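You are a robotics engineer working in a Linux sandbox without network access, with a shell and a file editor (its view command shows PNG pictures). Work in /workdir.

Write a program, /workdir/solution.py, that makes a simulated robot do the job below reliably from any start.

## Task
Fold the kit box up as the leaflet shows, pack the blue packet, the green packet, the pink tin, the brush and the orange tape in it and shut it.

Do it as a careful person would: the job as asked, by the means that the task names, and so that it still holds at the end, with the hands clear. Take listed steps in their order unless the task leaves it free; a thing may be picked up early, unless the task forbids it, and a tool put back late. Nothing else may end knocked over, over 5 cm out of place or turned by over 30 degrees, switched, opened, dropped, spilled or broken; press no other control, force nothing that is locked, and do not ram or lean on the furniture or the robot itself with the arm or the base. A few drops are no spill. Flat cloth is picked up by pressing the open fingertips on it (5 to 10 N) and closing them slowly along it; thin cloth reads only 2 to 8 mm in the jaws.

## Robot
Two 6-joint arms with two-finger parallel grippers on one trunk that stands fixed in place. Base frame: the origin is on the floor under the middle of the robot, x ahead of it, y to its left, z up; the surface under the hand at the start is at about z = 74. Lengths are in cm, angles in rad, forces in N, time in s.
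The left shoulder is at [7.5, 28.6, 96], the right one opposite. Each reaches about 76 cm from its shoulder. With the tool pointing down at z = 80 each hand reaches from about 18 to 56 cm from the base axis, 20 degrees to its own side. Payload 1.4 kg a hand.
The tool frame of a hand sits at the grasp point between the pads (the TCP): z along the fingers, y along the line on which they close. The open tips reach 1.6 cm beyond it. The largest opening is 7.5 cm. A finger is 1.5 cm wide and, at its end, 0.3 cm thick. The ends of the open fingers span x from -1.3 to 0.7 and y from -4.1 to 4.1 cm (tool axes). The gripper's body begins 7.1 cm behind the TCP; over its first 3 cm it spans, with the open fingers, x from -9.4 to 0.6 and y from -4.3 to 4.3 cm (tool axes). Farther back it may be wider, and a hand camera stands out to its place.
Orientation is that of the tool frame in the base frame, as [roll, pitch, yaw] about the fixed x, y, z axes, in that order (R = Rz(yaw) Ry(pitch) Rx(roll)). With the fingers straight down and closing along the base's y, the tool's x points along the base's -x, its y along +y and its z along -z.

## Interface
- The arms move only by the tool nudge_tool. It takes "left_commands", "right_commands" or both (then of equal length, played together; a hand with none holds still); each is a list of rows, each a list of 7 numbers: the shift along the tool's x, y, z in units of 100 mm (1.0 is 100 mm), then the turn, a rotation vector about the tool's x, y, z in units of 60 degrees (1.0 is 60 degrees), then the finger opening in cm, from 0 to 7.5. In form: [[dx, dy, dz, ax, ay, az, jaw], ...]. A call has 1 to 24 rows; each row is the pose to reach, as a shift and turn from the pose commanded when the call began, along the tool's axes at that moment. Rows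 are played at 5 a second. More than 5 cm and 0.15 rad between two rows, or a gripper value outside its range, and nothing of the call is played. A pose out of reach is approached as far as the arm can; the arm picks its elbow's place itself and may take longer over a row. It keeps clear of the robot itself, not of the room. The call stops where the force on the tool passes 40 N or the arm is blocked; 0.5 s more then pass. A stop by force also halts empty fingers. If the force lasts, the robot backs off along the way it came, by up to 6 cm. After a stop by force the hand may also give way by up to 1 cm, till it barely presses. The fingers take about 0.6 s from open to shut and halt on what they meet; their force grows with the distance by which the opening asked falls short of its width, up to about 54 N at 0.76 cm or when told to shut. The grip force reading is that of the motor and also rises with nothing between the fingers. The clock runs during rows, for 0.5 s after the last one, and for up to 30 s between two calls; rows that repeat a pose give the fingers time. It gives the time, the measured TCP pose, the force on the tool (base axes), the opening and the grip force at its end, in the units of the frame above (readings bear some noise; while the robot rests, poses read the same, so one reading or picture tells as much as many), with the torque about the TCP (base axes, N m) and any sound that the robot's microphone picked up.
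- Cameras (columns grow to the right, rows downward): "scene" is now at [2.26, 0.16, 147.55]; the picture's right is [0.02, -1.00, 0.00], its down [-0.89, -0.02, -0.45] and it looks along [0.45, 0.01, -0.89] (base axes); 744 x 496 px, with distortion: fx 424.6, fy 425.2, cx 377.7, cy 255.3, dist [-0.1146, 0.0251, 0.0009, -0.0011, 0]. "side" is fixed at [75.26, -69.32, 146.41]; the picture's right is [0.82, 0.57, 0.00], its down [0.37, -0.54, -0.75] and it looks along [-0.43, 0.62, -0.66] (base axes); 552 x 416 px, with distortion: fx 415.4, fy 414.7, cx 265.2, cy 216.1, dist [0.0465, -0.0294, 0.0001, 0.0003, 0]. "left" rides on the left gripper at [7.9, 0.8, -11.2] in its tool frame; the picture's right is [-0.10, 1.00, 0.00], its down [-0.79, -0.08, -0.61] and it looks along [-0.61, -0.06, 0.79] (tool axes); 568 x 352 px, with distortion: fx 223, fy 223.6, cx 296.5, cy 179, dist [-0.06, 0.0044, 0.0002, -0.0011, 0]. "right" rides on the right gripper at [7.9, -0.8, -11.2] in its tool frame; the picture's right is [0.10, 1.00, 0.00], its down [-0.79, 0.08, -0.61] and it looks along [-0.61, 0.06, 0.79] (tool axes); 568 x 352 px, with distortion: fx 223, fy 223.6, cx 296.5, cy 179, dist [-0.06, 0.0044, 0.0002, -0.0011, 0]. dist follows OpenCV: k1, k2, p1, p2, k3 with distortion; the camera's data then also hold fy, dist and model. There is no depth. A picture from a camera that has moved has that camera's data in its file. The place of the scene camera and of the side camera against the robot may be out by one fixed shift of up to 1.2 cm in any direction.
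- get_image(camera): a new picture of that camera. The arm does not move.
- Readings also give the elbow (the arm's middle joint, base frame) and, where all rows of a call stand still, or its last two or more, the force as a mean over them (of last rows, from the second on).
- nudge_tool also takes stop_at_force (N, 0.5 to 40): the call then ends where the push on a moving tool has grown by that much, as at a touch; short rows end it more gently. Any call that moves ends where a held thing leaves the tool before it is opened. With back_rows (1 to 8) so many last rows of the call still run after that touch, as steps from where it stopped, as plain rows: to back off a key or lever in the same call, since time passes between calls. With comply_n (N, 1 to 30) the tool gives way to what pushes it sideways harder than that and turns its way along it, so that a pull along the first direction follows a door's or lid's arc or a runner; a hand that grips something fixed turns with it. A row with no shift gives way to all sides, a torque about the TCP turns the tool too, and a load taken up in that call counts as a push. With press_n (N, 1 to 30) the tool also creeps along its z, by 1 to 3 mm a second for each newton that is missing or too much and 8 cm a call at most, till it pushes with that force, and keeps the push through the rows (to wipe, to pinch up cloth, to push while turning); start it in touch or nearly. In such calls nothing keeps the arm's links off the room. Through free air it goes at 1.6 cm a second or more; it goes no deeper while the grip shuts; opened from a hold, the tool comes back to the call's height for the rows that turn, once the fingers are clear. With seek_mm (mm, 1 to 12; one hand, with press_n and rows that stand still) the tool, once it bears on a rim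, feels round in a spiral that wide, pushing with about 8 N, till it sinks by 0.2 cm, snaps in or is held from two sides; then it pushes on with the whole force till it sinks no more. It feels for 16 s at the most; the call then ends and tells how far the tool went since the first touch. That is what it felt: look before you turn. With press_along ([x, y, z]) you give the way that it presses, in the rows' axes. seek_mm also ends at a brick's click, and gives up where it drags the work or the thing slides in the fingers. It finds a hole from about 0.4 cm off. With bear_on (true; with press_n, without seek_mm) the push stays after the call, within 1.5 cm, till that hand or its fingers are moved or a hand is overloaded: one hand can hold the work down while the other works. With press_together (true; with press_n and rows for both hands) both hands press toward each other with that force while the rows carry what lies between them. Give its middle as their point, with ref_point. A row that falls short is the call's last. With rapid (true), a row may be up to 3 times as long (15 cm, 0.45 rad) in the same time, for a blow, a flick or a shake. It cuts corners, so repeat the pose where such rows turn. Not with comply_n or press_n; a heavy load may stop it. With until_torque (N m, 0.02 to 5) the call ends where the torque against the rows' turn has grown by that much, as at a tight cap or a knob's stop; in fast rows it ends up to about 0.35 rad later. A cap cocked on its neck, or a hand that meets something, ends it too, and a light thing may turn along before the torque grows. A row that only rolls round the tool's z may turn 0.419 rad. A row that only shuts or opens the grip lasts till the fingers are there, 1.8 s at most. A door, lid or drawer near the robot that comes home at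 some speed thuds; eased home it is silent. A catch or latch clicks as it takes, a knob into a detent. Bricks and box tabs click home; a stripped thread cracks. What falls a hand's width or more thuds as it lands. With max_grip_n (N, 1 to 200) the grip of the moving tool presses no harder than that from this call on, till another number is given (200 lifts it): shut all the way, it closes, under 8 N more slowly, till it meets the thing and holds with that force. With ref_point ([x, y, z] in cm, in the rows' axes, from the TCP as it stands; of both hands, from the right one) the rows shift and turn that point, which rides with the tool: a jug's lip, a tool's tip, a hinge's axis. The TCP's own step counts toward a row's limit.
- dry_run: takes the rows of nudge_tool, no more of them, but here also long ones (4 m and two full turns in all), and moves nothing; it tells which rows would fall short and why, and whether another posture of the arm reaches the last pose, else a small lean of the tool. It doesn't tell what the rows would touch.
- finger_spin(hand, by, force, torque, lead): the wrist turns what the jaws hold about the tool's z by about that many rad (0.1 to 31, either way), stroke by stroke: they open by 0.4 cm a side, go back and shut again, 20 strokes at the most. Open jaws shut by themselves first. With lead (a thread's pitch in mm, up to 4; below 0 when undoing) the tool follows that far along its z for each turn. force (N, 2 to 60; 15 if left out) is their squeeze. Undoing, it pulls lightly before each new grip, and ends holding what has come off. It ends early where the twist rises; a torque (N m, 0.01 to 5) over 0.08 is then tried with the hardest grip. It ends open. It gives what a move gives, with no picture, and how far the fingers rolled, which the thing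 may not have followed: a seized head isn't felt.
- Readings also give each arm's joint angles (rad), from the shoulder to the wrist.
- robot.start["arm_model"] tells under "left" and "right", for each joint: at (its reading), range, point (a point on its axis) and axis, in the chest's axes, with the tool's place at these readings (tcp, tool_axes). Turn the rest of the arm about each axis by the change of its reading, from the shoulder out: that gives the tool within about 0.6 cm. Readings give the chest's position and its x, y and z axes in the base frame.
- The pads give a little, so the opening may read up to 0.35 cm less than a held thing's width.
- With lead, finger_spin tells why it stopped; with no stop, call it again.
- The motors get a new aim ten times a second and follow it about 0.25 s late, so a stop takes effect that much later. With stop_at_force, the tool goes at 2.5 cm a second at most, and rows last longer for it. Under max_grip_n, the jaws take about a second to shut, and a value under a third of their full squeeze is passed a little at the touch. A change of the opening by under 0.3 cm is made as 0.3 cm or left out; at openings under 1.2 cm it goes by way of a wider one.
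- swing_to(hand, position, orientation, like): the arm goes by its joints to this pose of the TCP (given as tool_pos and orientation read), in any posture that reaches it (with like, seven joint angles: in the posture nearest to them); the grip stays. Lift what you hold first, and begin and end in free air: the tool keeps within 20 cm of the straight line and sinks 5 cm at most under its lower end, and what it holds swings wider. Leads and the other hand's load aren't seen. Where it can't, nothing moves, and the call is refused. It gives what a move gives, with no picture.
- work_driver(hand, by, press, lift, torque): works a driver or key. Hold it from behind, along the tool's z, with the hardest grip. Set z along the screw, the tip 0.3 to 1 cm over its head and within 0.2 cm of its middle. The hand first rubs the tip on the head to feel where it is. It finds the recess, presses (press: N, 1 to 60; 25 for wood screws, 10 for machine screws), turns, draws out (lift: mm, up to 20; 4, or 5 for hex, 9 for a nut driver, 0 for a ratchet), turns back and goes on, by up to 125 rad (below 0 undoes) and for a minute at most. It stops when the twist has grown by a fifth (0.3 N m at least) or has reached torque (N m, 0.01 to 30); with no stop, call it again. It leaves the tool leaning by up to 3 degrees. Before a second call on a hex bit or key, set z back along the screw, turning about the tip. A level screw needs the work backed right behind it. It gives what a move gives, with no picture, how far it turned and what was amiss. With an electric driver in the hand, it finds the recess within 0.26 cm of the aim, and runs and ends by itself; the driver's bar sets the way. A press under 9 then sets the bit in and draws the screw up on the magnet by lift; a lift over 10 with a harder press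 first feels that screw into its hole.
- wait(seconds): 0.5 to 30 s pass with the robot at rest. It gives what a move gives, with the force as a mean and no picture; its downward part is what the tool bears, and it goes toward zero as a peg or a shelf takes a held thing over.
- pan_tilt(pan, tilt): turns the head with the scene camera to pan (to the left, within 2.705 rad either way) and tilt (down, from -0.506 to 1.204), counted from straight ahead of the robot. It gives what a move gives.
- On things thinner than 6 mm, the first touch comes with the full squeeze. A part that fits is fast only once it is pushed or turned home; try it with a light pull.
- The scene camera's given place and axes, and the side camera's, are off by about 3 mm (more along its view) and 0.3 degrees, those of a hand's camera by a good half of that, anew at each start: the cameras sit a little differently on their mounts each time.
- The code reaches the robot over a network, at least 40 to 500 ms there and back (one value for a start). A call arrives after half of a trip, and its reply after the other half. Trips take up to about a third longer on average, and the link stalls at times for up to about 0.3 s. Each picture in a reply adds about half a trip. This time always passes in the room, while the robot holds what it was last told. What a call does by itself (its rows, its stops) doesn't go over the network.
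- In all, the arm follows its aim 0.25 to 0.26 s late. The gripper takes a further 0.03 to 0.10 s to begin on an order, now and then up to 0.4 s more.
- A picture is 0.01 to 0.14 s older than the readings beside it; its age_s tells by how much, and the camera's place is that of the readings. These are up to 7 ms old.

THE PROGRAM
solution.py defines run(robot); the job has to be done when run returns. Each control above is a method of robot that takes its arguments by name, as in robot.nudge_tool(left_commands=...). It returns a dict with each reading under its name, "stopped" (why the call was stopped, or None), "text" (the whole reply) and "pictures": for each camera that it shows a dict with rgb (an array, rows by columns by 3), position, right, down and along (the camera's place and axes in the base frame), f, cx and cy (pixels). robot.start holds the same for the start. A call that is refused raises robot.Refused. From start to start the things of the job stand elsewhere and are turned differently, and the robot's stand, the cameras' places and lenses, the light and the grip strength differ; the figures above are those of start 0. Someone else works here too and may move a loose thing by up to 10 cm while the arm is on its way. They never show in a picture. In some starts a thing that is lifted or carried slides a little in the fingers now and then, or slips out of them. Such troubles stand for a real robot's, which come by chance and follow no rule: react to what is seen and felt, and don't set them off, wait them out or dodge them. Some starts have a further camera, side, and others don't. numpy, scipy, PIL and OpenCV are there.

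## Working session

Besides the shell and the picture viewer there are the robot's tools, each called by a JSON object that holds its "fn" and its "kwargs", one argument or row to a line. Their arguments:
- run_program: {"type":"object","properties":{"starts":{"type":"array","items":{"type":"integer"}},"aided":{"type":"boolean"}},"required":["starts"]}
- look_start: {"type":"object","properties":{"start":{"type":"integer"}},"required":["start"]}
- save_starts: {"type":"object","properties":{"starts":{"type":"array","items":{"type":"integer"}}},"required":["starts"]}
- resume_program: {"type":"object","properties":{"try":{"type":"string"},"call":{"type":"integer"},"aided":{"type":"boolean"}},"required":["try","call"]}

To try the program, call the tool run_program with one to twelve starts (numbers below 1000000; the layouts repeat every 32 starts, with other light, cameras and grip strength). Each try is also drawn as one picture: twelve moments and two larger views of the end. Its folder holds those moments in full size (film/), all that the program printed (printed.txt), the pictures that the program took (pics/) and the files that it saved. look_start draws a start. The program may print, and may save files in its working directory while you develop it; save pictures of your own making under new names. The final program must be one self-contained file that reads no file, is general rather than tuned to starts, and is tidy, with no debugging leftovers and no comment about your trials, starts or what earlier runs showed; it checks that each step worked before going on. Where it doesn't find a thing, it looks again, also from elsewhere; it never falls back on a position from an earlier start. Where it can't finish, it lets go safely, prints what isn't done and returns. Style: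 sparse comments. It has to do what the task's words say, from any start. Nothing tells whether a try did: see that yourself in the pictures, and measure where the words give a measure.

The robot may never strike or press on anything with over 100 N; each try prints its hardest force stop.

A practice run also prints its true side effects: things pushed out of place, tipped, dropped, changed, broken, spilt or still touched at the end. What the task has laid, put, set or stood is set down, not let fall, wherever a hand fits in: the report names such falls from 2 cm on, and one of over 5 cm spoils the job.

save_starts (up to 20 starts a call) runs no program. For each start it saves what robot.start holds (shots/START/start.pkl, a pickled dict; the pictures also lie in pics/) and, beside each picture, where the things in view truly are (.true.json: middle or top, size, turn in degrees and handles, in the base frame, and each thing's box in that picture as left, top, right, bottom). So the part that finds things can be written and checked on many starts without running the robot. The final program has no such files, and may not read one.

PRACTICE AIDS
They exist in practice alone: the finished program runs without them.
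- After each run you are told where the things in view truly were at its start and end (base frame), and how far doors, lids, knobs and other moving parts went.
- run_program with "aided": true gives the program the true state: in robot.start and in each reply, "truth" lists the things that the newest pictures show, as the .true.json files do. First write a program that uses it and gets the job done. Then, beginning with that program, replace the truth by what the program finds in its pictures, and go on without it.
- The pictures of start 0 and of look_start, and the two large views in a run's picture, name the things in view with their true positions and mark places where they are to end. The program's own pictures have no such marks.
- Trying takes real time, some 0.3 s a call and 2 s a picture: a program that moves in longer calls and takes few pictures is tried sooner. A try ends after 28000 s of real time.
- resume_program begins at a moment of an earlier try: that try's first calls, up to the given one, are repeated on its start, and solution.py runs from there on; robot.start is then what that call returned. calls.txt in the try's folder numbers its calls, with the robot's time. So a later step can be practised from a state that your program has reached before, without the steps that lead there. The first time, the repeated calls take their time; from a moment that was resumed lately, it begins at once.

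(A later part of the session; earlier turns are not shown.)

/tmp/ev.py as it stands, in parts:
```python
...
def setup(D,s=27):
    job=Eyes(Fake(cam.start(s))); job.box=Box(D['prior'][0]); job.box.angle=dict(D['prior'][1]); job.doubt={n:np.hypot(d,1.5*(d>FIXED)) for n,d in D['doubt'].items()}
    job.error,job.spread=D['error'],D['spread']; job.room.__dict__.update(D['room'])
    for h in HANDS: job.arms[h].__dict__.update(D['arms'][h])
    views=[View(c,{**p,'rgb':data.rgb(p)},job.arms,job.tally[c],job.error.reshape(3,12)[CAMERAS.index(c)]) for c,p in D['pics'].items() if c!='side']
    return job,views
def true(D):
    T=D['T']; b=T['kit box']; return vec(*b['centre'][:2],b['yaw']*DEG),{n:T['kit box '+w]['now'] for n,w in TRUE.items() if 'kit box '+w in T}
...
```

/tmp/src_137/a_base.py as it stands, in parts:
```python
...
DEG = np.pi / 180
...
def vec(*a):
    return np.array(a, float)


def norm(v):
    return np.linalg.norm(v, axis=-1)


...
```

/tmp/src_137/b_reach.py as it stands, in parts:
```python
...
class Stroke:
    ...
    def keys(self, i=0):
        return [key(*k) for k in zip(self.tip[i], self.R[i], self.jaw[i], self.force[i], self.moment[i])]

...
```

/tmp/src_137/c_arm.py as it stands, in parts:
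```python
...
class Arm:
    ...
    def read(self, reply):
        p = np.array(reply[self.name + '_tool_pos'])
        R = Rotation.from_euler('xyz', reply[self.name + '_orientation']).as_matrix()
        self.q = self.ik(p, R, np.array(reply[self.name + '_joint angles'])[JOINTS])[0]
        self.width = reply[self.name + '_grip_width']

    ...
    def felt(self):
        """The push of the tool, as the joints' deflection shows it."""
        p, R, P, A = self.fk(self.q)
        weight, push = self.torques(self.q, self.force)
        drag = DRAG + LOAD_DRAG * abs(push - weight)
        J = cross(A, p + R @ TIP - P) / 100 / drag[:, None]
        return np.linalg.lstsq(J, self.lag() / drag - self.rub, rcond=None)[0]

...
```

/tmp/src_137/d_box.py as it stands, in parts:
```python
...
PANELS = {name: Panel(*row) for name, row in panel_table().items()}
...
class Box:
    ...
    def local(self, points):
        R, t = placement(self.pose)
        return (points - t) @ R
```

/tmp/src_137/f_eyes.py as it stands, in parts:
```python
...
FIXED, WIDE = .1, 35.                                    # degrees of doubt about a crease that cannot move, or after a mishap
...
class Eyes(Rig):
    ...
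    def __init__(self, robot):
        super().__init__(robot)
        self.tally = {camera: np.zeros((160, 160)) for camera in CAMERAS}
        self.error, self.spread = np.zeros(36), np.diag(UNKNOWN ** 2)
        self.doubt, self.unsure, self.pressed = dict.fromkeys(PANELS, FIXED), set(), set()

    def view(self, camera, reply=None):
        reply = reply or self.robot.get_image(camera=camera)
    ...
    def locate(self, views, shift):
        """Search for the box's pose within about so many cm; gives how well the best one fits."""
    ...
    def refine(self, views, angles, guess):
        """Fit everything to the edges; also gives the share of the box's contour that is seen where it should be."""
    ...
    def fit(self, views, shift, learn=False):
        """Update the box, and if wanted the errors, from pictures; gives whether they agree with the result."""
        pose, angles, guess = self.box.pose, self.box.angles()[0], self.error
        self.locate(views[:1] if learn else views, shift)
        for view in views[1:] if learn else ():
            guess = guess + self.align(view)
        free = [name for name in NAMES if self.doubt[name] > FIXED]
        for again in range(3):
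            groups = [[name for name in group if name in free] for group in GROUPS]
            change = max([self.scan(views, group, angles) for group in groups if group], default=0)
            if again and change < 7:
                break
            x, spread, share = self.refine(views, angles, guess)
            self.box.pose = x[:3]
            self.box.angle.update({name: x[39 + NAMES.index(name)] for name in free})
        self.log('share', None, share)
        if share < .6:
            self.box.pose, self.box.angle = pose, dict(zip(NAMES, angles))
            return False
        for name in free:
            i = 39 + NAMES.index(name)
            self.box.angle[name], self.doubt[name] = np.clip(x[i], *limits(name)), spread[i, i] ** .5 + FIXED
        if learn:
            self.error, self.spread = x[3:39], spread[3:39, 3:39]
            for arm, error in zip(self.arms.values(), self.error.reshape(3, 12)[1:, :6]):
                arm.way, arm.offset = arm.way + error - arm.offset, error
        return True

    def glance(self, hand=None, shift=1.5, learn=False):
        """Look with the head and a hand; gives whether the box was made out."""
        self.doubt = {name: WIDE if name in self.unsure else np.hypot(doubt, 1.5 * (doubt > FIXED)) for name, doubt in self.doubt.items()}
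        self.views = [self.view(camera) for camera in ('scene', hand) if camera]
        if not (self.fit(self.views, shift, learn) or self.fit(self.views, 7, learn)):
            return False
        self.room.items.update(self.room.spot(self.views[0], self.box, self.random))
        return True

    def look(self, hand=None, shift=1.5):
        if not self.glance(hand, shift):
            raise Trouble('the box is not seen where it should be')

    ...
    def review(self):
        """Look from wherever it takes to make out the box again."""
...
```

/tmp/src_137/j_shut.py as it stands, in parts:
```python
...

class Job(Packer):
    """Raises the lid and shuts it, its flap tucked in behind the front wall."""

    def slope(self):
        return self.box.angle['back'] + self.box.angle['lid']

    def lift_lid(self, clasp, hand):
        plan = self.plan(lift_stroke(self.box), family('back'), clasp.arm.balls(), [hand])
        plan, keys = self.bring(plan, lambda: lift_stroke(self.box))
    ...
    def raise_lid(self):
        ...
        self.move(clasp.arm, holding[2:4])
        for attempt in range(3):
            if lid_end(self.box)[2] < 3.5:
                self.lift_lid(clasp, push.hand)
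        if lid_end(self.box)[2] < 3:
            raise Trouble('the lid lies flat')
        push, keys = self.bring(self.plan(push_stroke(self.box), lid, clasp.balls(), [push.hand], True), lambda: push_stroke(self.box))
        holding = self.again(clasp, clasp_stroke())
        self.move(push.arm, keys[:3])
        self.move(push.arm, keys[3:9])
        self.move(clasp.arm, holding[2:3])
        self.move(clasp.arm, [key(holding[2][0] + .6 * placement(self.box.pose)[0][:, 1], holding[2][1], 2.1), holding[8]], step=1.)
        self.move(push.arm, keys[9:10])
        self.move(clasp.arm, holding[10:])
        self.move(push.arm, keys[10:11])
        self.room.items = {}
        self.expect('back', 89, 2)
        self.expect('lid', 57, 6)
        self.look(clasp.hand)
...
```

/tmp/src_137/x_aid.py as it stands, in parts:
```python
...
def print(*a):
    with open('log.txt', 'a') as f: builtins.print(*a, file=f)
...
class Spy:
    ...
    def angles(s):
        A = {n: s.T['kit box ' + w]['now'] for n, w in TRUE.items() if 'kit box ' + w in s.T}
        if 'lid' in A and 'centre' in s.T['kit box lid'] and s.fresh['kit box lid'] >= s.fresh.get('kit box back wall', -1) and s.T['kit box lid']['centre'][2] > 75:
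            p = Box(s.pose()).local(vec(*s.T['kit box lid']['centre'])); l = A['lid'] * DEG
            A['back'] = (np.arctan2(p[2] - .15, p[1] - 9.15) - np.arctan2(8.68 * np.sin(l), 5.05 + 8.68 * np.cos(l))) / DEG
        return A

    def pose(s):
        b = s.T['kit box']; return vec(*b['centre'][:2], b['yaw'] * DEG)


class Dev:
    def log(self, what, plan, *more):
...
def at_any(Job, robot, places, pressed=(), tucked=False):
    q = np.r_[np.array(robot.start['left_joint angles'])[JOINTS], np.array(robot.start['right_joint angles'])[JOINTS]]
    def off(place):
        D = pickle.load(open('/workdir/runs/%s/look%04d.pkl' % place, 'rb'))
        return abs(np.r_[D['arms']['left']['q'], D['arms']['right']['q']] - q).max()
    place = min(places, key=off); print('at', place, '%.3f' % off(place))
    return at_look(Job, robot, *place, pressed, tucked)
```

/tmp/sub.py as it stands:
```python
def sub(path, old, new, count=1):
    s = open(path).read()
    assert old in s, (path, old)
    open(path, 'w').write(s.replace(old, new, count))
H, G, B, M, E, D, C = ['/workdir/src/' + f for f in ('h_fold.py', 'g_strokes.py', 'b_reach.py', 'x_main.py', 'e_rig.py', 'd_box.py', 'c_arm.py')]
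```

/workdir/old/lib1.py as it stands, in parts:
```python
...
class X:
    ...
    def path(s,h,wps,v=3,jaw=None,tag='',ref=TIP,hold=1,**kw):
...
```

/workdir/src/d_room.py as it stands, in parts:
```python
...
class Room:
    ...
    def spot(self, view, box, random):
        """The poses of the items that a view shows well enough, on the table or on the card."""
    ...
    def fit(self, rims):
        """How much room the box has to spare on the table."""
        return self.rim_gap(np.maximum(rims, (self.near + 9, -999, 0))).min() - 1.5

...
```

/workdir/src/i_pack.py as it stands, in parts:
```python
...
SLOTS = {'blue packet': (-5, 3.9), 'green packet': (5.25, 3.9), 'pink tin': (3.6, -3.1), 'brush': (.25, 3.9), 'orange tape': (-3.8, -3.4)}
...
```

```bash
cd /workdir; cat src/x_aid.py src/x_main.py; cat /tmp/q3.py; cat /tmp/full.py
```

```text
import pickle, os, glob, time
np.set_printoptions(precision=1, suppress=True, linewidth=200)
import builtins
def print(*a):
    with open('log.txt', 'a') as f: builtins.print(*a, file=f)
TRUE = {'front': 'front wall', 'top': 'wall top', 'inner': 'inner wall', 'back': 'back wall', 'lid': 'lid', 'flap': 'lid flap'}
for _t, _w in (('+', 'right'), ('-', 'left')):
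    TRUE.update({'side' + _t: _w + ' side', 'front ear' + _t: _w + ' front ear', 'back ear' + _t: _w + ' back ear', 'wing' + _t: _w + ' lid wing'})
SHORT = {n: ''.join(w[0] for w in n.split())+(n[-1] if n[-1] in '+-' else n[1:3]) for n in TRUE}


SEEN = {}


class Spy:
    def __init__(s, robot):
        s.r, s.start, s.Refused, s.n, s.T, s.clock, s.fresh = robot, robot.start, robot.Refused, 0, {}, robot.start['clock'], {}
        s.take(robot.start)

    def take(s, r):
        s.clock = r.get('clock', s.clock)
        s.P = (getattr(s, 'P', None) if 'P' in s.__dict__ else [])[-3:] + [(c, {**{k: v for k, v in p.items() if k != 'rgb'}, 'n': s.n}) for c, p in (r.get('pictures') or {}).items()]
        for t in r.get('truth', []): s.T[t['name']] = t; s.fresh[t['name']] = s.n

    def __getattr__(s, name):
        def call(**k):
            r = getattr(s.r, name)(**k); s.n += 1; s.take(r)
            if name == 'nudge_tool':
                s.reply = r
                odd = [l for l in r['text'].split('\n') if not l.startswith(('left_', 'right_', 'chest', 'head', 'clock', 'truth', 'stops so far')) and 'joints allow' not in l and l]
                if odd: print('   ', s.n, ' / '.join(odd)[:400])
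            return r
        return call

    def pics(s, n): return dict(s.P[-n:])

    def angles(s):
        A = {n: s.T['kit box ' + w]['now'] for n, w in TRUE.items() if 'kit box ' + w in s.T}
        if 'lid' in A and 'centre' in s.T['kit box lid'] and s.fresh['kit box lid'] >= s.fresh.get('kit box back wall', -1) and s.T['kit box lid']['centre'][2] > 75:
            p = Box(s.pose()).local(vec(*s.T['kit box lid']['centre'])); l = A['lid'] * DEG
            A['back'] = (np.arctan2(p[2] - .15, p[1] - 9.15) - np.arctan2(8.68 * np.sin(l), 5.05 + 8.68 * np.cos(l))) / DEG
        return A

    def pose(s):
        b = s.T['kit box']; return vec(*b['centre'][:2], b['yaw'] * DEG)


class Dev:
    def log(self, what, plan, *more):
        if what == 'share': self.share = more[0]; return
        if what == 'rise': return more[0] and print('   rise %.2f' % more[0], more[1], more[2])
        if what in ("up", "stroke", "again", "rock", "tuck"): T = self.robot.angles(); return print(self.robot.n, what, *[round(float(m), 2) if isinstance(m, float) else m for m in more], "f%.0f t%.1f s%.1f" % (T["front"], T["top"], T["top"] + T["inner"]) if "top" in T and "inner" in T and "front" in T else "")
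        T, E = self.robot.angles(), dict(self.box.angle)
        if not T: T = E
        for X in (T, E):
            if 'top' in X and 'inner' in X: X['inner'] += X['top']
        new = [n for n, a in T.items() if n in E and (abs(a - SEEN.get(n, (0, 0))[0]) > 2.5 or abs(E[n] - SEEN.get(n, (0, 0))[1]) > 4)]
        A = ' '.join('%s %.0f%s%.0f' % (SHORT[n], E[n], '/' if self.robot.n - self.robot.fresh.get('kit box ' + TRUE[n], 0) < 4 else '~', T[n]) for n in new)
        SEEN.update({n: (T[n], E[n]) for n in new})
        p = self.box.pose / vec(1, 1, DEG); e = p - self.robot.pose() / vec(1, 1, DEG) if 'kit box' in self.robot.T else 0 * p; e[2] = wrap(e[2], 360)
        print('%d %.0fs' % (self.robot.n, self.robot.clock), what, plan and '%s m%.1f' % (plan.hand[0], plan.margin), *[round(float(m), 2) if isinstance(m, float) else m for m in more],
              '|', p.round(), e if abs(e / (1, 1, 4)).max() > .3 else '', 'sh%.2f' % self.share if self.share < .8 else '', A)

    def play(self, arm, aims, jaws, *more, **options):
        try:
            return super().play(arm, aims, jaws, *more, **options)
        finally:
            r = self.robot.reply; F = np.array(r[arm.name + '_contact_force'])
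            if norm(F) > 15 or norm(arm.force[:3]) > 10:
                with open('forces.txt', 'a') as f: builtins.print(self.robot.n, arm.name[0], 'plan', arm.force[:3], 'read', F, 'felt', arm.felt(), 'q', arm.q, 'tip', arm.pose()[0], 'z', arm.pose()[1][:, 2], 'w %.1f' % arm.width, r['stopped'] or '', file=f)

    def glance(self, hand=None, shift=1.5, learn=False):
        D = dict(arms={h: dict(a.__dict__) for h, a in self.arms.items()}, prior=(self.box.pose.copy(), dict(self.box.angle)), doubt=dict(self.doubt), shift=shift, learn=learn,
                 error=self.error, spread=self.spread, room={k: v for k, v in self.room.__dict__.items() if k not in ('bare', 'maps')})
        ok = super().glance(hand, shift, learn)
        D.update(pics=self.robot.pics(len(self.views)), T=dict(self.robot.T), fresh=dict(self.robot.fresh), fit=(self.box.pose.copy(), dict(self.box.angle), self.share, ok), items=dict(self.room.items))
        if not ok: print('   not seen', self.robot.n, '%.2f' % self.share)
        pickle.dump(D, open('look%04d.pkl' % self.robot.n, 'wb'))
        return ok

    def checkpoint(self, label):
        state = {k: v for k, v in self.__dict__.items() if k not in ('robot', 'troubles', 'arms', 'box', 'room', 'last', 'failures', 'views', 'cramped')}
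        D = dict(state=state, arms={h: a.__dict__ for h, a in self.arms.items()}, box=self.box.__dict__, room={k: v for k, v in self.room.__dict__.items() if k != 'maps'}, T=self.robot.T, n=self.robot.n, label=label,
                 start={k: v for k, v in self.robot.start.items() if k != 'pictures'})
        self.note(self.robot.wait(seconds=.5)); D['n'] = self.robot.n; D['clock'] = self.robot.clock; D['tip'] = self.arms['left'].q.copy()
        if not os.environ.get('MOCK'): pickle.dump(D, open('/workdir/ck/%s_%s.pkl' % (os.path.basename(os.getcwd()), label), 'wb'))
        print('checkpoint', label, 'call', self.robot.n)


def resumed(Job, robot):
    spy = Spy(robot)
    if robot.start['clock'] < 1: return Job(spy), None
    for f in sorted(glob.glob('/workdir/ck/*.pkl'))[::-1]:
        D = pickle.load(open(f, 'rb'))
        if abs(D['clock'] - robot.start['clock']) < .06 and abs(np.array(robot.start['left_joint angles'])[JOINTS] - D['tip']).max() < .01:
            spy.start = D['start']; job = Job(spy); job.__dict__.update(D['state']); job.box = Box(vec(0, 0, 0)); job.box.__dict__.update(D['box']); job.room.__dict__.update(D['room'])
            for h in HANDS: job.arms[h].__dict__.update(D['arms'][h])
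            job.clicked |= D['state'].get('tucked', False); spy.T = {**D['T'], **spy.T}; spy.fresh = dict.fromkeys(spy.T, 0); spy.n = D['n']; print('resumed', f)
            return job, D['label']
    raise RuntimeError('no checkpoint %s' % robot.start['clock'])





def at_look(Job, robot, run, n, pressed=(), tucked=False):
    spy = Spy(robot); C = pickle.load(open('/workdir/ck/%s_cal.pkl' % run, 'rb')); D = pickle.load(open('/workdir/runs/%s/look%04d.pkl' % (run, n), 'rb'))
    spy.start = C['start']; job = Job(spy); job.__dict__.update(C['state']); job.room.__dict__.update(C['room']); job.room.__dict__.update(D['room']); job.room.items = dict(D['items'])
    job.box = Box(D['fit'][0]); job.box.angle = dict(D['fit'][1]); job.doubt = {k: min(v, 4.) for k, v in D['doubt'].items()}; job.pressed, job.clicked = set(pressed), tucked
    for h in HANDS: job.arms[h].__dict__.update(D['arms'][h])
    spy.T = {**D['T'], **spy.T}; spy.fresh = dict.fromkeys(spy.T, 0); spy.n = n
    return job


def at_any(Job, robot, places, pressed=(), tucked=False):
    q = np.r_[np.array(robot.start['left_joint angles'])[JOINTS], np.array(robot.start['right_joint angles'])[JOINTS]]
    def off(place):
        D = pickle.load(open('/workdir/runs/%s/look%04d.pkl' % place, 'rb'))
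        return abs(np.r_[D['arms']['left']['q'], D['arms']['right']['q']] - q).max()
    place = min(places, key=off); print('at', place, '%.3f' % off(place))
    return at_look(Job, robot, *place, pressed, tucked)


class Trial(Dev, Job):
    pass


def run(robot):
    job, at = resumed(Trial, robot)
    def cal():
        job.find_blank(); job.calibrate(); r = job.room
        job.log('cal', None, vec(r.near, r.far, r.right, r.left), r.leaflet / vec(1, 1, DEG), {n[:5]: round(float(norm(p[:2] - job.robot.T[n]['centre'][:2])), 1) if n in job.robot.T else 0 for n, p in r.items.items()})
    steps = [('cal', cal)] + [('flat', job.fold_sides), ('ears', job.fold_ears), ('front', job.fold_front), ('wings', job.fold_lid), ('pack', job.pack_all), ('shut', job.finish)]
    first = [n for n, f in steps].index(at) + 1 if at else 0
    for n, f in steps[first:]:
        try: f()
        except Exception:
            import traceback; print(traceback.format_exc()[-900:]); break
        job.checkpoint(n)
    job.leave(); print('cpu %.0f' % time.process_time())

class Trial(Dev, Job):
    pass


def run(robot):
    job = at_any(Trial, robot, [('134_start93', 178)], ['side+'])
    try:
        name = 'side-'; arm = job.arms['right']; other = job.arms['left']
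        plan = job.plan(flatten_stroke(job.box, name), family(name), other.balls(), ['right'])
        print(plan.margin, plan.keys[0][0], arm.planned()[0], plan.keys[0][1][:, 2], arm.planned()[1][:, 2])
        S = flatten_stroke(job.box, name, lead=0.).moved(*placement(job.box.pose))
        i = (norm(S.tip[:, 0] - arm.planned()[0]) + 10 * norm(norm(S.R[:, 0] - arm.planned()[1]))).argmin(); keys = S.keys(i)
        job.move(arm, keys[:2])
        for k in keys[2:11]:
            job.move(arm, [k], step=1.)
            job.robot.get_image(camera='scene')
            T = job.robot.angles(); b = Box(job.robot.pose())
            print(job.robot.n, 's%.0f' % T['side-'], 'box', job.robot.pose() / vec(1, 1, DEG), 'plan', job.box.local(k[0]), 'at', b.local(arm.pose()[0]), 'F', k[3], arm.felt(), 'holder', b.local(other.pose()[0]), other.felt(), job.robot.reply['left_contact_force'])
    except Exception:
        import traceback; print(traceback.format_exc()[-300:])
import sys,time,pickle; sys.path.insert(0,'/workdir'); sys.path.insert(0,'/tmp')
_t=open('/tmp/ev.py').read().replace("'a_base b_reach c_arm d_box d_view d_room e_rig f_eyes'","'a_base b_reach c_arm d_box d_view d_room e_rig f_eyes g_strokes h_fold i_pack j_shut'").replace('job=Eyes(','job=Job(')
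exec(_t)
def state(run,n,s=27):
    D=look(run,n); job=Job(Fake(cam.start(s))); job.box=Box(D['fit'][0]); job.box.angle=dict(D['fit'][1]); job.room.__dict__.update(D['room']); job.room.items=dict(D['items']); job.error,job.spread=D['error'],D['spread']
    for h in HANDS: job.arms[h].__dict__.update(D['arms'][h])
    job.log=lambda *a: None
    return job,D
```

```bash
cd /workdir; python3 - <<'E'
import sys; sys.path.append('/tmp')
from sub import *
X='/workdir/src/x_aid.py'
sub(X,"            job.clicked |= D['state'].get('tucked', False);","            job.room.stowed = {n: vec(*SLOTS[n], 0) for n in job.room.stowed}; job.clicked |= D['state'].get('tucked', False);")
sub(X,"    job.box = Box(D['fit'][0]); job.box.angle","    job.room.stowed = {n: vec(*SLOTS[n], 0) for n in job.room.stowed}; job.box = Box(D['fit'][0]); job.box.angle")
E
cat /tmp/ev.py | head -40; for r in runs/13[0-7]_start*; do f=$r/log.txt; [ -f $f ] && grep -H -E " (shut|over) " $f | sed -E 's/runs.//; s/.log.txt//' | tr -s ' ' | cut -c1-130; done | grep -E "shut None" | head -70
```

```text
import sys,time,pickle; sys.path.insert(0,'/workdir')
src=''.join(open('/workdir/src/'+f+'.py').read() for f in 'a_base b_reach c_arm d_box d_view d_room e_rig f_eyes'.split())
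open('/tmp/built.py','w').write(src); sys.path.insert(0,'/tmp')
from built import *
import data, cam
from mont import mont
np.set_printoptions(precision=2,suppress=True,linewidth=220)
class Fake:
    Refused=KeyError
    def __init__(s,start): s.start=start
def load(job,D,cams=None):
    for h in HANDS: job.arms[h].__dict__.update(D['arms'][h]); job.arms[h].offset=job.error.reshape(3,12)[CAMERAS.index(h)][:6].copy()
    return [View(c,{**p,'rgb':data.rgb(p)},job.arms,job.tally[c],job.error.reshape(3,12)[CAMERAS.index(c)]) for c,p in D['pics'].items() if c!='side' and (cams is None or c in cams)]
def draw(job,view,rgb,scale=1.5,mask=True):
    im=rgb[...,::-1].copy()
    if mask: im[view.maps[...,3]<.5]=im[view.maps[...,3]<.5]*.6+np.array([60,0,0])
    im=cv2.resize(im,None,fx=scale,fy=scale,interpolation=cv2.INTER_CUBIC)
    o=Outline(view,job.box.pose,job.box.angles()); off,cl=o.offsets(2)
    for p,w,c,f in zip(view.pixels(o.point[0]),o.weight[0],cl,o.free[0]):
        if w>0 and abs(p).max()<2000: cv2.circle(im,(int((p[0]+.5)*scale),int((p[1]+.5)*scale)),1,((0,255,0) if f else (255,255,0)) if c>.3 else (0,0,255) if c<-.3 else (160,160,160),-1)
    return im
TRUE = {'front': 'front wall', 'top': 'wall top', 'inner': 'inner wall', 'back': 'back wall', 'lid': 'lid', 'flap': 'lid flap'}
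for _t, _w in (('+', 'right'), ('-', 'left')):
    TRUE.update({'side' + _t: _w + ' side', 'front ear' + _t: _w + ' front ear', 'back ear' + _t: _w + ' back ear', 'wing' + _t: _w + ' lid wing'})
_L={}
def look(run,n):
    if run not in _L: _L[run]={int(D['file'][-8:-4]):D for D in data.looks(run)}
    return _L[run][n] if n else _L[run]
def setup(D,s=27):
    job=Eyes(Fake(cam.start(s))); job.box=Box(D['prior'][0]); job.box.angle=dict(D['prior'][1]); job.doubt={n:np.hypot(d,1.5*(d>FIXED)) for n,d in D['doubt'].items()}
    job.error,job.spread=D['error'],D['spread']; job.room.__dict__.update(D['room'])
    for h in HANDS: job.arms[h].__dict__.update(D['arms'][h])
    views=[View(c,{**p,'rgb':data.rgb(p)},job.arms,job.tally[c],job.error.reshape(3,12)[CAMERAS.index(c)]) for c,p in D['pics'].items() if c!='side']
    return job,views
def true(D):
    T=D['T']; b=T['kit box']; return vec(*b['centre'][:2],b['yaw']*DEG),{n:T['kit box '+w]['now'] for n,w in TRUE.items() if 'kit box '+w in T}
def show(job,views,D,scale=1.5):
    ims=[]
    for v in views:
        im=draw(job,v,data.rgb(D['pics'][v.camera]),scale*(1.6 if v.camera=='scene' else 1))
133_start64:659 1490s shut None | [42. -6. -0.] [-0.7 -0.5 -0.1] bac 84/87 lid 92/94 fla 67/85
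133_start67:788 1648s shut None | [41. 4. 9.] [ 0.1 -0.4 -0.1] lid 91/94 fla 70/85
133_start72:755 1527s shut None | [40. -5. -5.] lid 91/94 fla 69/85
133_start74:699 1431s shut None | [42. -3. 7.] [-0.1 -0.4 -0.3] sh0.79 lid 76/94 fla 86/85
133_start74:729 1480s shut None | [42. -3. 6.] [-0.1 -0.4 -0.7] sh0.77 lid 75/94
133_start74:758 1527s shut None | [42. -4. 6.] [-0.1 -0.4 -1. ] sh0.77 lid 76/94
133_start74:790 1577s shut None | [41. -4. 5.] [-0.4 -0.1 -0.7] fla 67/85
133_start75:660 1516s shut None | [44. -4. 8.] bac 83/87 lid 94/94 fla 65/85
133_start76:830 1638s shut None | [44. -6. 4.] [ 0.6 -0.5 -1.2] lid 90/93 fla 70/87
133_start77:691 1428s shut None | [39. -0. 2.] top 90/87 lid 91/92 fla 69/88
133_start82:690 1385s shut None | [42. -0. 12.] [-1.1 0.4 -0.4] lid 90/94 fla 70/85
134_start111:675 1288s shut None | [36. -4. -7.] [ 0.4 -0.4 -0. ] bac 83/88 lid 93/94 fla 68/85
134_start115:925 1960s shut None | [ 36. -9. -12.] lid 93/94 fla 68/85
134_start84:779 1767s shut None | [ 49. 7. 168.] [ 0.4 -0.3 -0.3] top 90/85 lid 91/94 fla 56/85
134_start86:763 1478s shut None | [ 41. -10. -1.] [ 0.6 0.3 -0.2] lid 86/94 fla 63/86
134_start90:767 1623s shut None | [44. -8. 8.] [-1. 0.5 0.1] bac 88/87 lid 89/94 fla 58/85
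134_start91:773 1811s shut None | [46. -5. 8.] [ 0.1 0.8 -0.2] bac 89/88 lid 87/94 fla 61/85
134_start92:675 1324s shut None | [ 34. -7. -11.] bac 83/87 lid 92/94 fla 69/85
134_start94:657 1367s shut None | [ 42. 4. 176.] [-0. -0.6 0.5] bac 92/87 lid 84/94 fla 64/85
134_start97:842 1767s shut None | [ 46. -14. 3.] [ 0.3 -0.2 -0.4] lid 89/94 fla 59/85 w- 91/90
137_start100:805 1760s shut None | [ 48. 5. 168.] [0.6 0.1 0.3] bac 87/87 lid 90/93 fla 58/87 s+ 90/90
137_start103:729 1727s shut None | [ 48. -13. 2.] [-0. 0.4 0.1] sh0.66 bac 82/50 lid 105/56 fla 32/70 be+ 88/87
137_start110:821 1642s shut None | [44. -5. 3.] [-0.9 -0.1 0.3] bac 83/88 lid 93/94 fla 65/85
137_start116:860 1648s shut None | [ 48. 6. 170.] bac 87/87 lid 90/94 fla 57/85
137_start125:997 2223s shut None | [ 46. 4. 171.] lid 88/94 fla 60/86 s+ 90/90
137_start126:694 1387s shut None | [44. -4. 8.] [0.4 0.4 0.5] top 90/85 lid 86/94 fla 62/85
137_start127:806 1738s shut None | [43. -5. 10.] [-0.3 0.3 -0.5] lid 103/94 fla 21/85
137_start93:920 1760s shut None | [ 47. 4. 169.] bac 88/87 lid 90/94 fla 58/85
137_start99:648 1290s shut None | [43. -2. 7.] [-0.1 -0.6 -0.4] bac 84/88 lid 92/94 fla 65/85
```

```bash
cd /workdir; cat > /tmp/h1.py <<'E'
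exec(open('/tmp/full.py').read())
cases=[('137_start103',n) for n in (729,759,768,793,802,840,885,893,912)]+[('137_start127',806),('133_start74',699),('134_start94',657),('134_start91',773),('137_start126',694),('137_start99',648)]
for run,n in cases:
    D=look(run,n); tp,ta=true(D); out=[]
    for back,lid,flap in ((88,93,85),(88,68,50),(50,56,65),(15,20,60)):
        job,views=setup(D); job.room.stowed={}
        sh=[]; job.log=lambda w,p,*a: sh.append(a[0])
        for k,v,d in (('back',back,3),('lid',lid,3),('flap',flap,8)): job.box.angle[k]=v; job.doubt[k]=d
        t=time.time()
        job.locate(views,6)
        job.doubt.update(back=8,lid=8,flap=20)
        ok=job.fit(views,1.5)
        e=job.box.pose-tp
        out.append('%.2f b%.0f l%.0f f%.0f e%.1f'%(sh[-1],job.box.angle['back'],job.box.angle['lid'],job.box.angle['flap'],norm(e[:2])))
    print(run[4:],n,[v.camera for v in views],'true %.0f %.0f %.0f'%(ta.get('back',-1),ta['lid'],ta.get('flap',-1)),'old %.2f'%D['fit'][2],' | '.join(out),'%.1fs'%(time.time()-t))
E
python3 /tmp/h1.py
```

```text
start103 729 ['scene'] true 50 56 70 old 0.66 0.59 b88 l93 f85 e3.9 | 0.64 b90 l18 f27 e4.0 | 0.82 b45 l60 f53 e0.5 | 0.81 b45 l61 f55 e0.4 0.6s
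start103 759 ['scene', 'right'] true 50 61 69 old 0.68 0.82 b58 l64 f65 e0.7 | 0.83 b59 l64 f68 e0.7 | 0.82 b58 l64 f65 e0.7 | 0.82 b57 l64 f63 e0.7 0.9s
start103 768 ['scene'] true 53 58 69 old 0.70 0.54 b88 l93 f85 e3.7 | 0.68 b89 l25 f88 e3.7 | 0.92 b49 l63 f65 e0.4 | 0.92 b49 l63 f64 e0.4 0.5s
start103 793 ['scene', 'right'] true 48 54 68 old 0.65 0.86 b44 l57 f67 e0.6 | 0.66 b94 l83 f13 e4.5 | 0.86 b44 l57 f66 e0.6 | 0.86 b44 l57 f66 e0.6 1.1s
start103 802 ['scene'] true 48 54 68 old 0.64 0.88 b41 l60 f66 e0.4 | 0.88 b42 l59 f64 e0.5 | 0.88 b42 l60 f65 e0.4 | 0.88 b42 l60 f65 e0.4 0.5s
start103 840 ['scene'] true 66 58 68 old 0.85 0.54 b88 l93 f85 e3.8 | 0.63 b90 l22 f89 e3.9 | 0.84 b48 l63 f64 e0.5 | 0.85 b48 l63 f64 e0.5 0.7s
start103 885 ['scene'] true 65 58 67 old 0.66 0.55 b88 l93 f85 e3.6 | 0.61 b86 l68 f54 e3.6 | 0.83 b48 l63 f63 e0.5 | 0.84 b48 l63 f62 e0.5 0.5s
start103 893 ['scene'] true 65 54 63 old 0.61 0.57 b88 l93 f85 e3.9 | 0.64 b86 l20 f25 e3.8 | 0.80 b45 l59 f53 e0.4 | 0.80 b45 l59 f50 e0.4 0.7s
start103 912 ['scene', 'left'] true 48 52 64 old 0.62 0.45 b88 l93 f85 e3.8 | 0.60 b88 l68 f50 e3.8 | 0.87 b43 l58 f57 e0.4 | 0.87 b43 l58 f56 e0.4 1.5s
start127 806 ['scene'] true 88 94 85 old 0.91 0.92 b88 l89 f59 e0.4 | 0.92 b88 l88 f59 e0.4 | 0.93 b82 l94 f59 e0.2 | 0.58 b15 l20 f60 e0.2 0.8s
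start74 699 ['scene', 'right'] true 88 94 85 old 0.79 0.83 b91 l76 f87 e0.4 | 0.85 b92 l86 f69 e0.3 | 0.85 b90 l88 f69 e0.3 | 0.70 b59 l61 f73 e0.6 1.6s
start94 657 ['scene'] true 88 94 85 old 0.86 0.86 b92 l85 f63 e0.6 | 0.86 b92 l84 f64 e0.6 | 0.92 b82 l94 f64 e0.3 | 0.59 b15 l20 f60 e0.2 0.8s
start91 773 ['scene'] true 88 94 85 old 0.94 0.95 b89 l88 f61 e0.8 | 0.95 b89 l87 f61 e0.8 | 0.94 b89 l87 f62 e0.8 | 0.77 b80 l9 f82 e0.3 1.0s
start126 694 ['scene'] true 88 94 85 old 0.89 0.91 b90 l86 f62 e0.6 | 0.91 b90 l86 f62 e0.6 | 0.93 b82 l94 f63 e0.6 | 0.55 b15 l20 f60 e0.5 0.7s
start99 648 ['scene'] true 88 94 85 old 0.93 0.93 b84 l92 f65 e0.6 | 0.89 b94 l83 f65 e0.3 | 0.93 b83 l92 f66 e0.6 | 0.52 b15 l20 f60 e0.6 0.8s
```

```bash
cd /workdir; python3 - <<'E'
import sys; sys.path.append('/tmp')
from sub import *
F='/workdir/src/f_eyes.py'; J='/workdir/src/j_shut.py'
sub(F,'''            x, spread, share = self.refine(views, angles, guess)
''','''            x, spread, self.share = self.refine(views, angles, guess)
''')
sub(F,'''        self.log('share', None, share)
        if share < .6:
''','''        if self.share < .6:
''')
sub(F,'''        self.doubt, self.unsure, self.pressed = dict.fromkeys(PANELS, FIXED), set(), set()
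''','''        self.doubt, self.unsure, self.pressed = dict.fromkeys(PANELS, FIXED), set(), set()
        self.views, self.share, self.rivals = [], 0., []
''')
sub(F,'''    def glance(self, hand=None, shift=1.5, learn=False):
''','''    def reconsider(self, rival):
        """Fit again from quite other angles, and keep that if it agrees better with the pictures."""
        old = self.box.pose, dict(self.box.angle), dict(self.doubt), self.share
        self.box.angle.update(rival)
        self.doubt.update(dict.fromkeys(rival, 3.))
        self.locate(self.views, 6)
        self.doubt.update(dict.fromkeys(rival, 10.))
        if not self.fit(self.views, 1.5) or self.share < old[3] + .05:
            self.box.pose, self.box.angle, self.doubt, self.share = old

    def glance(self, hand=None, shift=1.5, learn=False):
''')
sub(F,'''        if not (self.fit(self.views, shift, learn) or self.fit(self.views, 7, learn)):
            return False
        self.room.items.update(self.room.spot(self.views[0], self.box, self.random))
        return True
''','''        if not self.fit(self.views, shift, learn):
            self.fit(self.views, 7, learn)
        for rival in self.rivals:
            if self.share < .85:
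                self.reconsider(rival)
        if self.share >= .6:
            self.room.items.update(self.room.spot(self.views[0], self.box, self.random))
        return self.share >= .6
''')
sub(J,'''        self.move(push.arm, keys[:3])
        self.move(push.arm, keys[3:9])
''','''        self.rivals = LID_STATES
        self.move(push.arm, keys[:3])
        self.move(push.arm, keys[3:9])
''')
sub(J,'''class Job(Packer):''','''LID_STATES = [dict(back=50, lid=56, flap=65), dict(back=88, lid=68, flap=50), dict(back=88, lid=93, flap=85)]    # sprung back, ajar, shut


class Job(Packer):''')
E
sed -i "s/        if what == 'share': self.share = more\[0\]; return//" src/x_aid.py
cat > /tmp/r1.py <<'E'

class Trial(Dev, Job):
    def move(self, arm, keys, step=2., **options):
        if not getattr(self, 'fine', 0): return super().move(arm, keys, step, **options)
        for k in keys:
            super().move(arm, [k], step, **options)
            T = self.robot.angles(); b = Box(self.robot.pose())
            print(self.robot.n, arm.name[0], 'b%.0f l%.0f f%.0f' % (T['back'], T['lid'], T['flap']), 'box', self.robot.pose() / vec(1, 1, DEG), 'plan', self.box.local(k[0]), 'at', b.local(arm.pose()[0]), 'F', k[3], arm.felt())


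def run(robot):
    job = at_any(Trial, robot, [('137_start103', 729)], [], True)
    job.rivals = LID_STATES
    job.doubt.update(back=WIDE, lid=WIDE, flap=WIDE)
    try:
        job.review(); job.log('review', None); job.fine = 1
        job.raise_lid()
    except Exception:
        import traceback; print(traceback.format_exc()[-300:])
E
./mk.sh /tmp/r1.py; grep -n "def press_home" -A22 src/h_fold.py; grep -n "def partners" -A48 src/h_fold.py
```

```text
331:    def press_home(self):
332-        """The tabs hold by friction, and each grip on the wall eases them out a little."""
333-        self.release()
334-        plan, keys = self.approach(home_stroke, NAMES)
335-        self.settle(plan.arm, keys[1], np.zeros(3), vec(.8, .8, .5))
336-        for again in range(3):
337-            self.move(plan.arm, keys[2:4], step=1., hold=4)
338-        self.move(plan.arm, keys[4:])
339-        self.log('stroke', None, 'home', plan.margin)
340-
341-    def fold_front(self):
342-        def step():
343-            self.suit(tuck_stroke(self.box), *[raise_stroke(self.box, True)] * int(self.box.angle['front'] < 30))
344-            if self.box.angle['front'] > 30:
345-                return self.tuck()
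346-            if free_edge(self.box, 'inner')[1] < 10:
347-                return self.pinch('inner')
348-            self.raise_front()
349-        self.persist('rolling the front wall over', lambda: self.clicked, step, 14, family('front'))
350-        for name in family('front') + SIDES + EARS[2:]:
351-            self.expect(name, 90., FIXED)
352-        self.attempt('pressing the tabs home', self.press_home)
353-
226:    def partners(self, make, skip, hold, around=(), paired=False):
227-        """The plans for a stroke and for holding the box with the other hand meanwhile."""
228-        pairs = []
229-        for hand in HANDS:
230-            work = self.plan(make(), skip, hands=[hand])
231-            if work.margin > -.6:
232-                pairs.append((work, self.plan(hold(), around, work.balls(), [OTHER[hand]], paired)))
233-                if pairs[-1][1].margin < 1:
234-                    work = self.plan(make(), skip, pairs[-1][1].balls(), [hand], paired)
235-                    pairs.append((work, self.plan(hold(), around, work.balls(), [OTHER[hand]], paired)))
236-        pairs = [p for p in pairs if min(p[0].margin, p[1].margin) > -.6]
237-        if not pairs:
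238-            raise Cramped('no postures for both hands')
239-        return min(pairs, key=lambda p: p[0].score + p[1].score)
240-
241-    def bring(self, plan, make):
242-        """Like approach, but the other hand stays where it is."""
243-        if plan.margin < -.6:
244-            raise Cramped('no posture for the stroke')
245-        self.last = plan
246-        self.travel(plan.arm, plan.keys[0])
247-        self.look(plan.hand)
248-        return plan, self.again(plan, make())
249-
250-    def held(self, make, skip, press, near):
251-        """Press the box down with one hand and bring the other to the start of a stroke."""
252-        def hold():
253-            return hold_stroke(self.box, press, near)
254-        work, holder = self.partners(make, skip, hold)
255-        if holder.arm.force[2] > 1 - press or arm_gap(work.balls(), holder.arm.balls()).min() < 3:
256-            self.release()
257-            holder, keys = self.approach(hold, (), holder, work.balls(), [holder.hand])
258-            self.move(holder.arm, keys)
259-        return self.bring(work, make)
260-
261-    def release(self):
262-        for arm in self.arms.values():
263-            if arm.force[2] < -1 and arm.jaw == 0 and arm.planned()[0][2] < TABLE + 4:
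264-                tip, R = arm.planned()
265-                if arm.width > .08:
266-                    self.move(arm, [key(tip, R)])
267-                    self.grip(arm, 3.)
268-                self.move(arm, [key(tip, R, arm.jaw), key(vec(*tip[:2], TABLE + 7.5), R, arm.jaw)])
269-
270-    def fold_ear(self, name, enough=79, tries=6):
271-        def step():
272-            if self.cramped or self.ease([ear_stroke(self.box, name, True)], self.box.pose[None])[0] < 0:
273-                self.suit(ear_stroke(self.box, name, True))
274-            plan, keys = self.held(lambda: ear_stroke(self.box, name), family(PANELS[name].parent), 9, -1.2 * PANELS[name].crease[1] * EY)
```

{"fn": "resume_program", "kwargs": {
  "try": "137_start103",
  "call": 729,
  "aided": true
}}

```text
start 103: the program ran to its end; ended at 1792 s after 30 calls; force stops 1, the hardest at 40 N; side effects: wj kit lid is still touched; picture: runs/138_start103/film.png
truly, at the start (base frame, cm): kit box middle [50.3, -6.7, 74.1], turned 18.0 degrees; blue packet middle [41.4, -34.5, 74.9], turned 156.0 degrees; kit box inside top [50.3, -6.6, 74.3], turned 18.0 degrees; green packet middle [66.1, -29.0, 74.9], turned 42.0 degrees; pink tin middle [67.9, -40.1, 74.8], turned 129.0 degrees; brush middle [48.4, 43.9, 74.9], turned -131.0 degrees; orange tape middle [65.0, 32.8, 74.9], turned 135.0 degrees; kit box lid flap middle [40.0, 25.3, 74.1], turned to 0.0 degrees (shut 90.0, open 0.0); kit box left lid wing middle [32.0, 11.8, 74.1], turned to 0.0 degrees (shut 90.0, open 0.0); kit box lid middle [43.3, 15.1, 74.1], turned to -0.0 degrees (shut 90.0, open 0.0); kit box left front ear middle [41.8, -21.8, 74.1], turned to -0.0 degrees (shut 90.0, open 0.0); kit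 box right lid wing middle [54.3, 19.0, 74.1], turned to 0.0 degrees (shut 90.0, open 0.0); clamp bar middle [65.0, -74.0, 74.5], turned 0.0 degrees
truly, at the end (base frame, cm): kit box middle [48.1, -19.8, 74.1], turned -5.0 degrees; blue packet middle [42.8, -15.1, 75.2], turned -96.0 degrees; kit box inside top [48.1, -19.6, 74.3], turned -5.0 degrees; green packet middle [52.9, -15.3, 75.2], turned 83.0 degrees; pink tin middle [51.4, -20.8, 75.1], turned -115.0 degrees; brush middle [48.3, -14.7, 75.2], turned 85.0 degrees; orange tape middle [43.4, -22.2, 75.2], turned 47.0 degrees; kit box lid middle [48.8, -12.8, 86.0], turned to 60.8 degrees (shut 90.0, open 0.0); kit box wall top middle [47.3, -28.6, 79.3], turned to 81.4 degrees (shut 90.0, open 0.0); kit box front wall middle [47.3, -28.9, 76.7], turned to 89.5 degrees (shut 90.0, open 0.0); kit box inner wall middle [47.4, -28.2, 76.8], turned to 97.7 degrees (shut 90.0, open 0.0); kit box left lid wing middle [38.9, -13.8, 85.2], turned to 88.9 degrees (shut 90.0, open 0.0); kit box right front ear middle [54.6, -29.2, 76.7], turned to 89.6 degrees (shut 90.0, open 0.0); kit box lid flap middle [48.1, -19.5, 92.8], turned to 69.3 degrees (shut 90.0, open 0.0); kit box back wall middle [49.1, -9.4, 76.4], turned to 61.5 degrees (shut 90.0, open 0.0); kit box left front ear middle [40.1, -27.9, 76.7], turned to 89.6 degrees (shut 90.0, open 0.0)
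truly, parts that move: kit box lid flap turns from 90 (shut) to 0 (open) degrees: 0 at the start, 0 to 125 on the way, 69.3 at the end; kit box left lid wing turns from 90 (shut) to 0 (open) degrees: 0 at the start, 0 to 172 on the way, 88.9 at the end; kit box lid turns from 90 (shut) to 0 (open) degrees: -0 at the start, -0.9 to 92.9 on the way, 60.8 at the end; kit box left front ear turns from 90 (shut) to 0 (open) degrees: -0 at the start, -22.4 to 168.4 on the way, 89.6 at the end; kit box right lid wing turns from 90 (shut) to 0 (open) degrees: 0 at the start, 0 to 172 on the way, 91.5 at the end; kit box left side turns from 90 (shut) to 0 (open) degrees: 0 at the start, 0 to 147.3 on the way, 89.3 at the end; kit box inner wall turns from 90 (shut) to 0 (open) degrees: -0 at the start, -0 to 122.7 on the way, 97.7 at the end; kit box back wall turns from 90 (shut) to 0 (open) degrees: -0 at the start, -2 to 90.5 on the way, 61.5 at the end
```

```bash
cd /workdir; cat runs/138_start103/log.txt | tr -s ' ' | cut -c1-220 | tail -40
```

```text
at ('137_start103', 729) 0.002
730 1728s review None | [ 48. -13. 2.] [-0. 0.5 0.2] fro 90/90 top 90/83 inn 180/179 bac 44~50 lid 63~56 fla 67/70 s+ 90~89 fe+ 90/90 be+ 88~87 w+ 91~92 s- 90/89 fe- 90/90 be- 88~88 w- 91/89
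734 r b50 l56 f70 box [ 47.7 -13.4 2. ] plan [ 0. -8.8 8.8] at [ 0.1 -7.8 8.8] F [0. 0. 0.] [ 0.2 -0.8 -2.5]
735 r b50 l56 f70 box [ 47.7 -13.4 2. ] plan [ 0. -8.8 2.8] at [ 0. -7.7 2.5] F [0. 0. 0.] [ 0.3 -0.9 0.6]
737 r b51 l56 f70 box [ 47.7 -13.3 2. ] plan [ 0. -8.8 2.8] at [-0.1 -7.9 2.2] F [0. 0. 0.] [ 0.4 -0.8 3.2]
738 r b51 l56 f70 box [ 47.7 -13.3 2. ] plan [ 0. -8.8 2.8] at [-0.1 -8.1 2.3] F [ 0. 0. -12.] [-0.1 -2.3 -9.1]
742 l b50 l56 f70 box [ 47.7 -13.3 2. ] plan [ 0.2 15.1 20.9] at [ 0.1 15.4 20.7] F [0. 0. 0.] [-0.5 0.9 0.4]
743 l b50 l56 f70 box [ 47.7 -13.3 2. ] plan [ 0.2 15.1 14.9] at [-0.3 15.6 14.6] F [0. 0. 0.] [-0.6 1. 0.5]
744 l b50 l56 f70 box [ 47.7 -13.3 2. ] plan [ 0.2 10.1 14.9] at [-0.1 10.6 14.6] F [ 0. -0. -0.3] [-0.5 1. 0.8]
745 l b53 l56 f70 box [ 47.7 -13.3 2. ] plan [ 0.2 9.5 14.9] at [-0.1 9.6 14.5] F [ 0.1 -1.5 -0.7] [-0.5 0.7 0.8]
746 l b54 l58 f70 box [ 47.7 -13.3 2. ] plan [ 0.2 8.9 14.8] at [-0.2 8.9 14.6] F [ 0.1 -1.7 -0.8] [-0.4 0.9 1. ]
747 l b55 l59 f70 box [ 47.7 -13.3 2. ] plan [ 0.2 8.2 14.7] at [-0.4 8.4 14.4] F [ 0.1 -1.9 -0.9] [0. 0.2 0.8]
748 l b57 l60 f70 box [ 47.7 -13.3 2. ] plan [ 0.2 7.6 14.7] at [-0.5 7.8 14.2] F [ 0.1 -2.1 -1. ] [ 0.1 -0.1 0.6]
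749 l b58 l62 f70 box [ 47.7 -13.3 2. ] plan [ 0.2 7. 14.6] at [-0.6 7.1 14. ] F [ 0.1 -2.2 -1.2] [0. 0.4 1.1]
750 l b58 l62 f70 box [ 47.7 -13.3 2. ] plan [ 0.2 7. 14.6] at [-0.6 7.1 14. ] F [ 0.1 -2.1 -1.1] [0.2 0.2 1. ]
751 r b58 l62 f70 box [ 47.7 -13.3 2. ] plan [ 0. -8.8 2.8] at [-0.1 -8.1 2.2] F [0. 0. 0.] [ 0.1 -0.1 1.7]
752 r b58 l62 f70 box [ 47.7 -13.3 2. ] plan [ 0. -8.2 2.8] at [-0.1 -7.7 2.3] F [0. 0. 0.] [ 0.2 -0.1 0.8]
753 r b58 l62 f70 box [ 47.6 -13.6 1. ] plan [ 0. -8.2 3.8] at [ 0.1 -7.4 3.7] F [0. 0. 0.] [0.2 0.1 0.1]
754 l b59 l62 f70 box [ 49.2 -15.5 -8. ] plan [ 0.2 2.4 12.3] at [-0.9 6.7 13.7] F [ 0.1 -1.8 -2.3] [ 0.3 -8.6 -6.7]
755 r b61 l61 f70 box [ 48.3 -17.5 -5. ] plan [ -0. -11.2 7.3] at [ 0.5 -6.9 7.2] F [0. 0. 0.] [ 0.2 1. -0.2]
756 r b61 l61 f70 box [ 48.3 -17.5 -5. ] plan [ -0. -15.2 8.8] at [ 0.8 -10.7 8.7] F [0. 0. 0.] [0.2 0.5 0.4]
757 l b61 l61 f69 box [ 48.1 -19.8 -5. ] plan [-0. 1.8 10.2] at [-0.8 8.2 11.2] F [ 0.1 -1.4 -3.1] [-0.6 -0.5 -3.8]
759 1790s over l m3.0 | [ 48. -19. -4.] [0.3 0.6 0.8] bac 57/61 lid 64/61
Traceback (most recent call last):
 File "solution.py", line 2436, in run
 job.raise_lid()
 ~~~~~~~~~~~~~^^
 File "solution.py", line 2233, in raise_lid
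 raise Trouble('the lid has fallen back')
<run_path>.Trouble: the lid has fallen back
```

```bash
cd /workdir; cat mkfinal.sh; ./mkfinal.sh; python3 /tmp/lint.py; wc -l solution.py; grep -n "log(" solution.py | head
```

```text
#!/bin/bash
cd /workdir/src; cat a_base.py b_reach.py c_arm.py d_box.py d_view.py d_room.py e_rig.py f_eyes.py g_strokes.py h_fold.py i_pack.py j_shut.py z_run.py | grep -v '^ *self\.log(' > ../solution.py; cd ..; python3 -c "import solution"
spot unused {'k'}
seat unused {'rocking'}
long lines []
comments:
   # x, y, z, radius, share of the jaw's opening in y
   STIFF = vec(80, 80, 80, 10, 10, 10)                      # N m / rad
   FLEX = vec(.04, .04, .03, .42, .35, .35) * DEG           # rad / N m, beyond the encoders
   BLOCKED = .165                                           # rad; a big joint that lags more counts as blocked
   # Box frame: u across, v from the front wall toward the lid, z up from the table.
   TONES = np.array([(0, 0), (.17, -.27), (-.24, -.15)])    # grey, card, table, as log(red / green), log(blue / green)
   # length, width, height of the coloured part, tone
   SHEET, SLOPE = (42.5, 31.5), 75 * DEG                    # the leaflet on its stand
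   FIXED, WIDE = .1, 35.                                    # degrees of doubt about a crease that cannot move, or after a mishap
   CREASE = 35.                                             # N cm that a long crease resists with
   # With its sloping edge toward the crease, the finger comes up against the side early.
   pose -= (pose - was) @ ray / 2 * ray              # along its ray the hand's camera is no surer than the head's
   LID_STATES = [dict(back=50, lid=56, flap=65), dict(back=88, lid=68, flap=50), dict(back=88, lid=93, flap=85)]    # sprung back, ajar, shut
2294 solution.py
452:TONES = np.array([(0, 0), (.17, -.27), (-.24, -.15)])    # grey, card, table, as log(red / green), log(blue / green)
489:        logs = np.log(smooth(picture['rgb'], .7) + 4)
492:        density, shifts = np.log(smooth(tally / tally.sum(), 2) + 2e-5), np.array(grid(*[np.arange(-.25, .25, .005)] * 2)).T
1115:                    - 4 * np.log(1 + far / 2) - 99 * ((values < low) | (values > high)).any(1))
```

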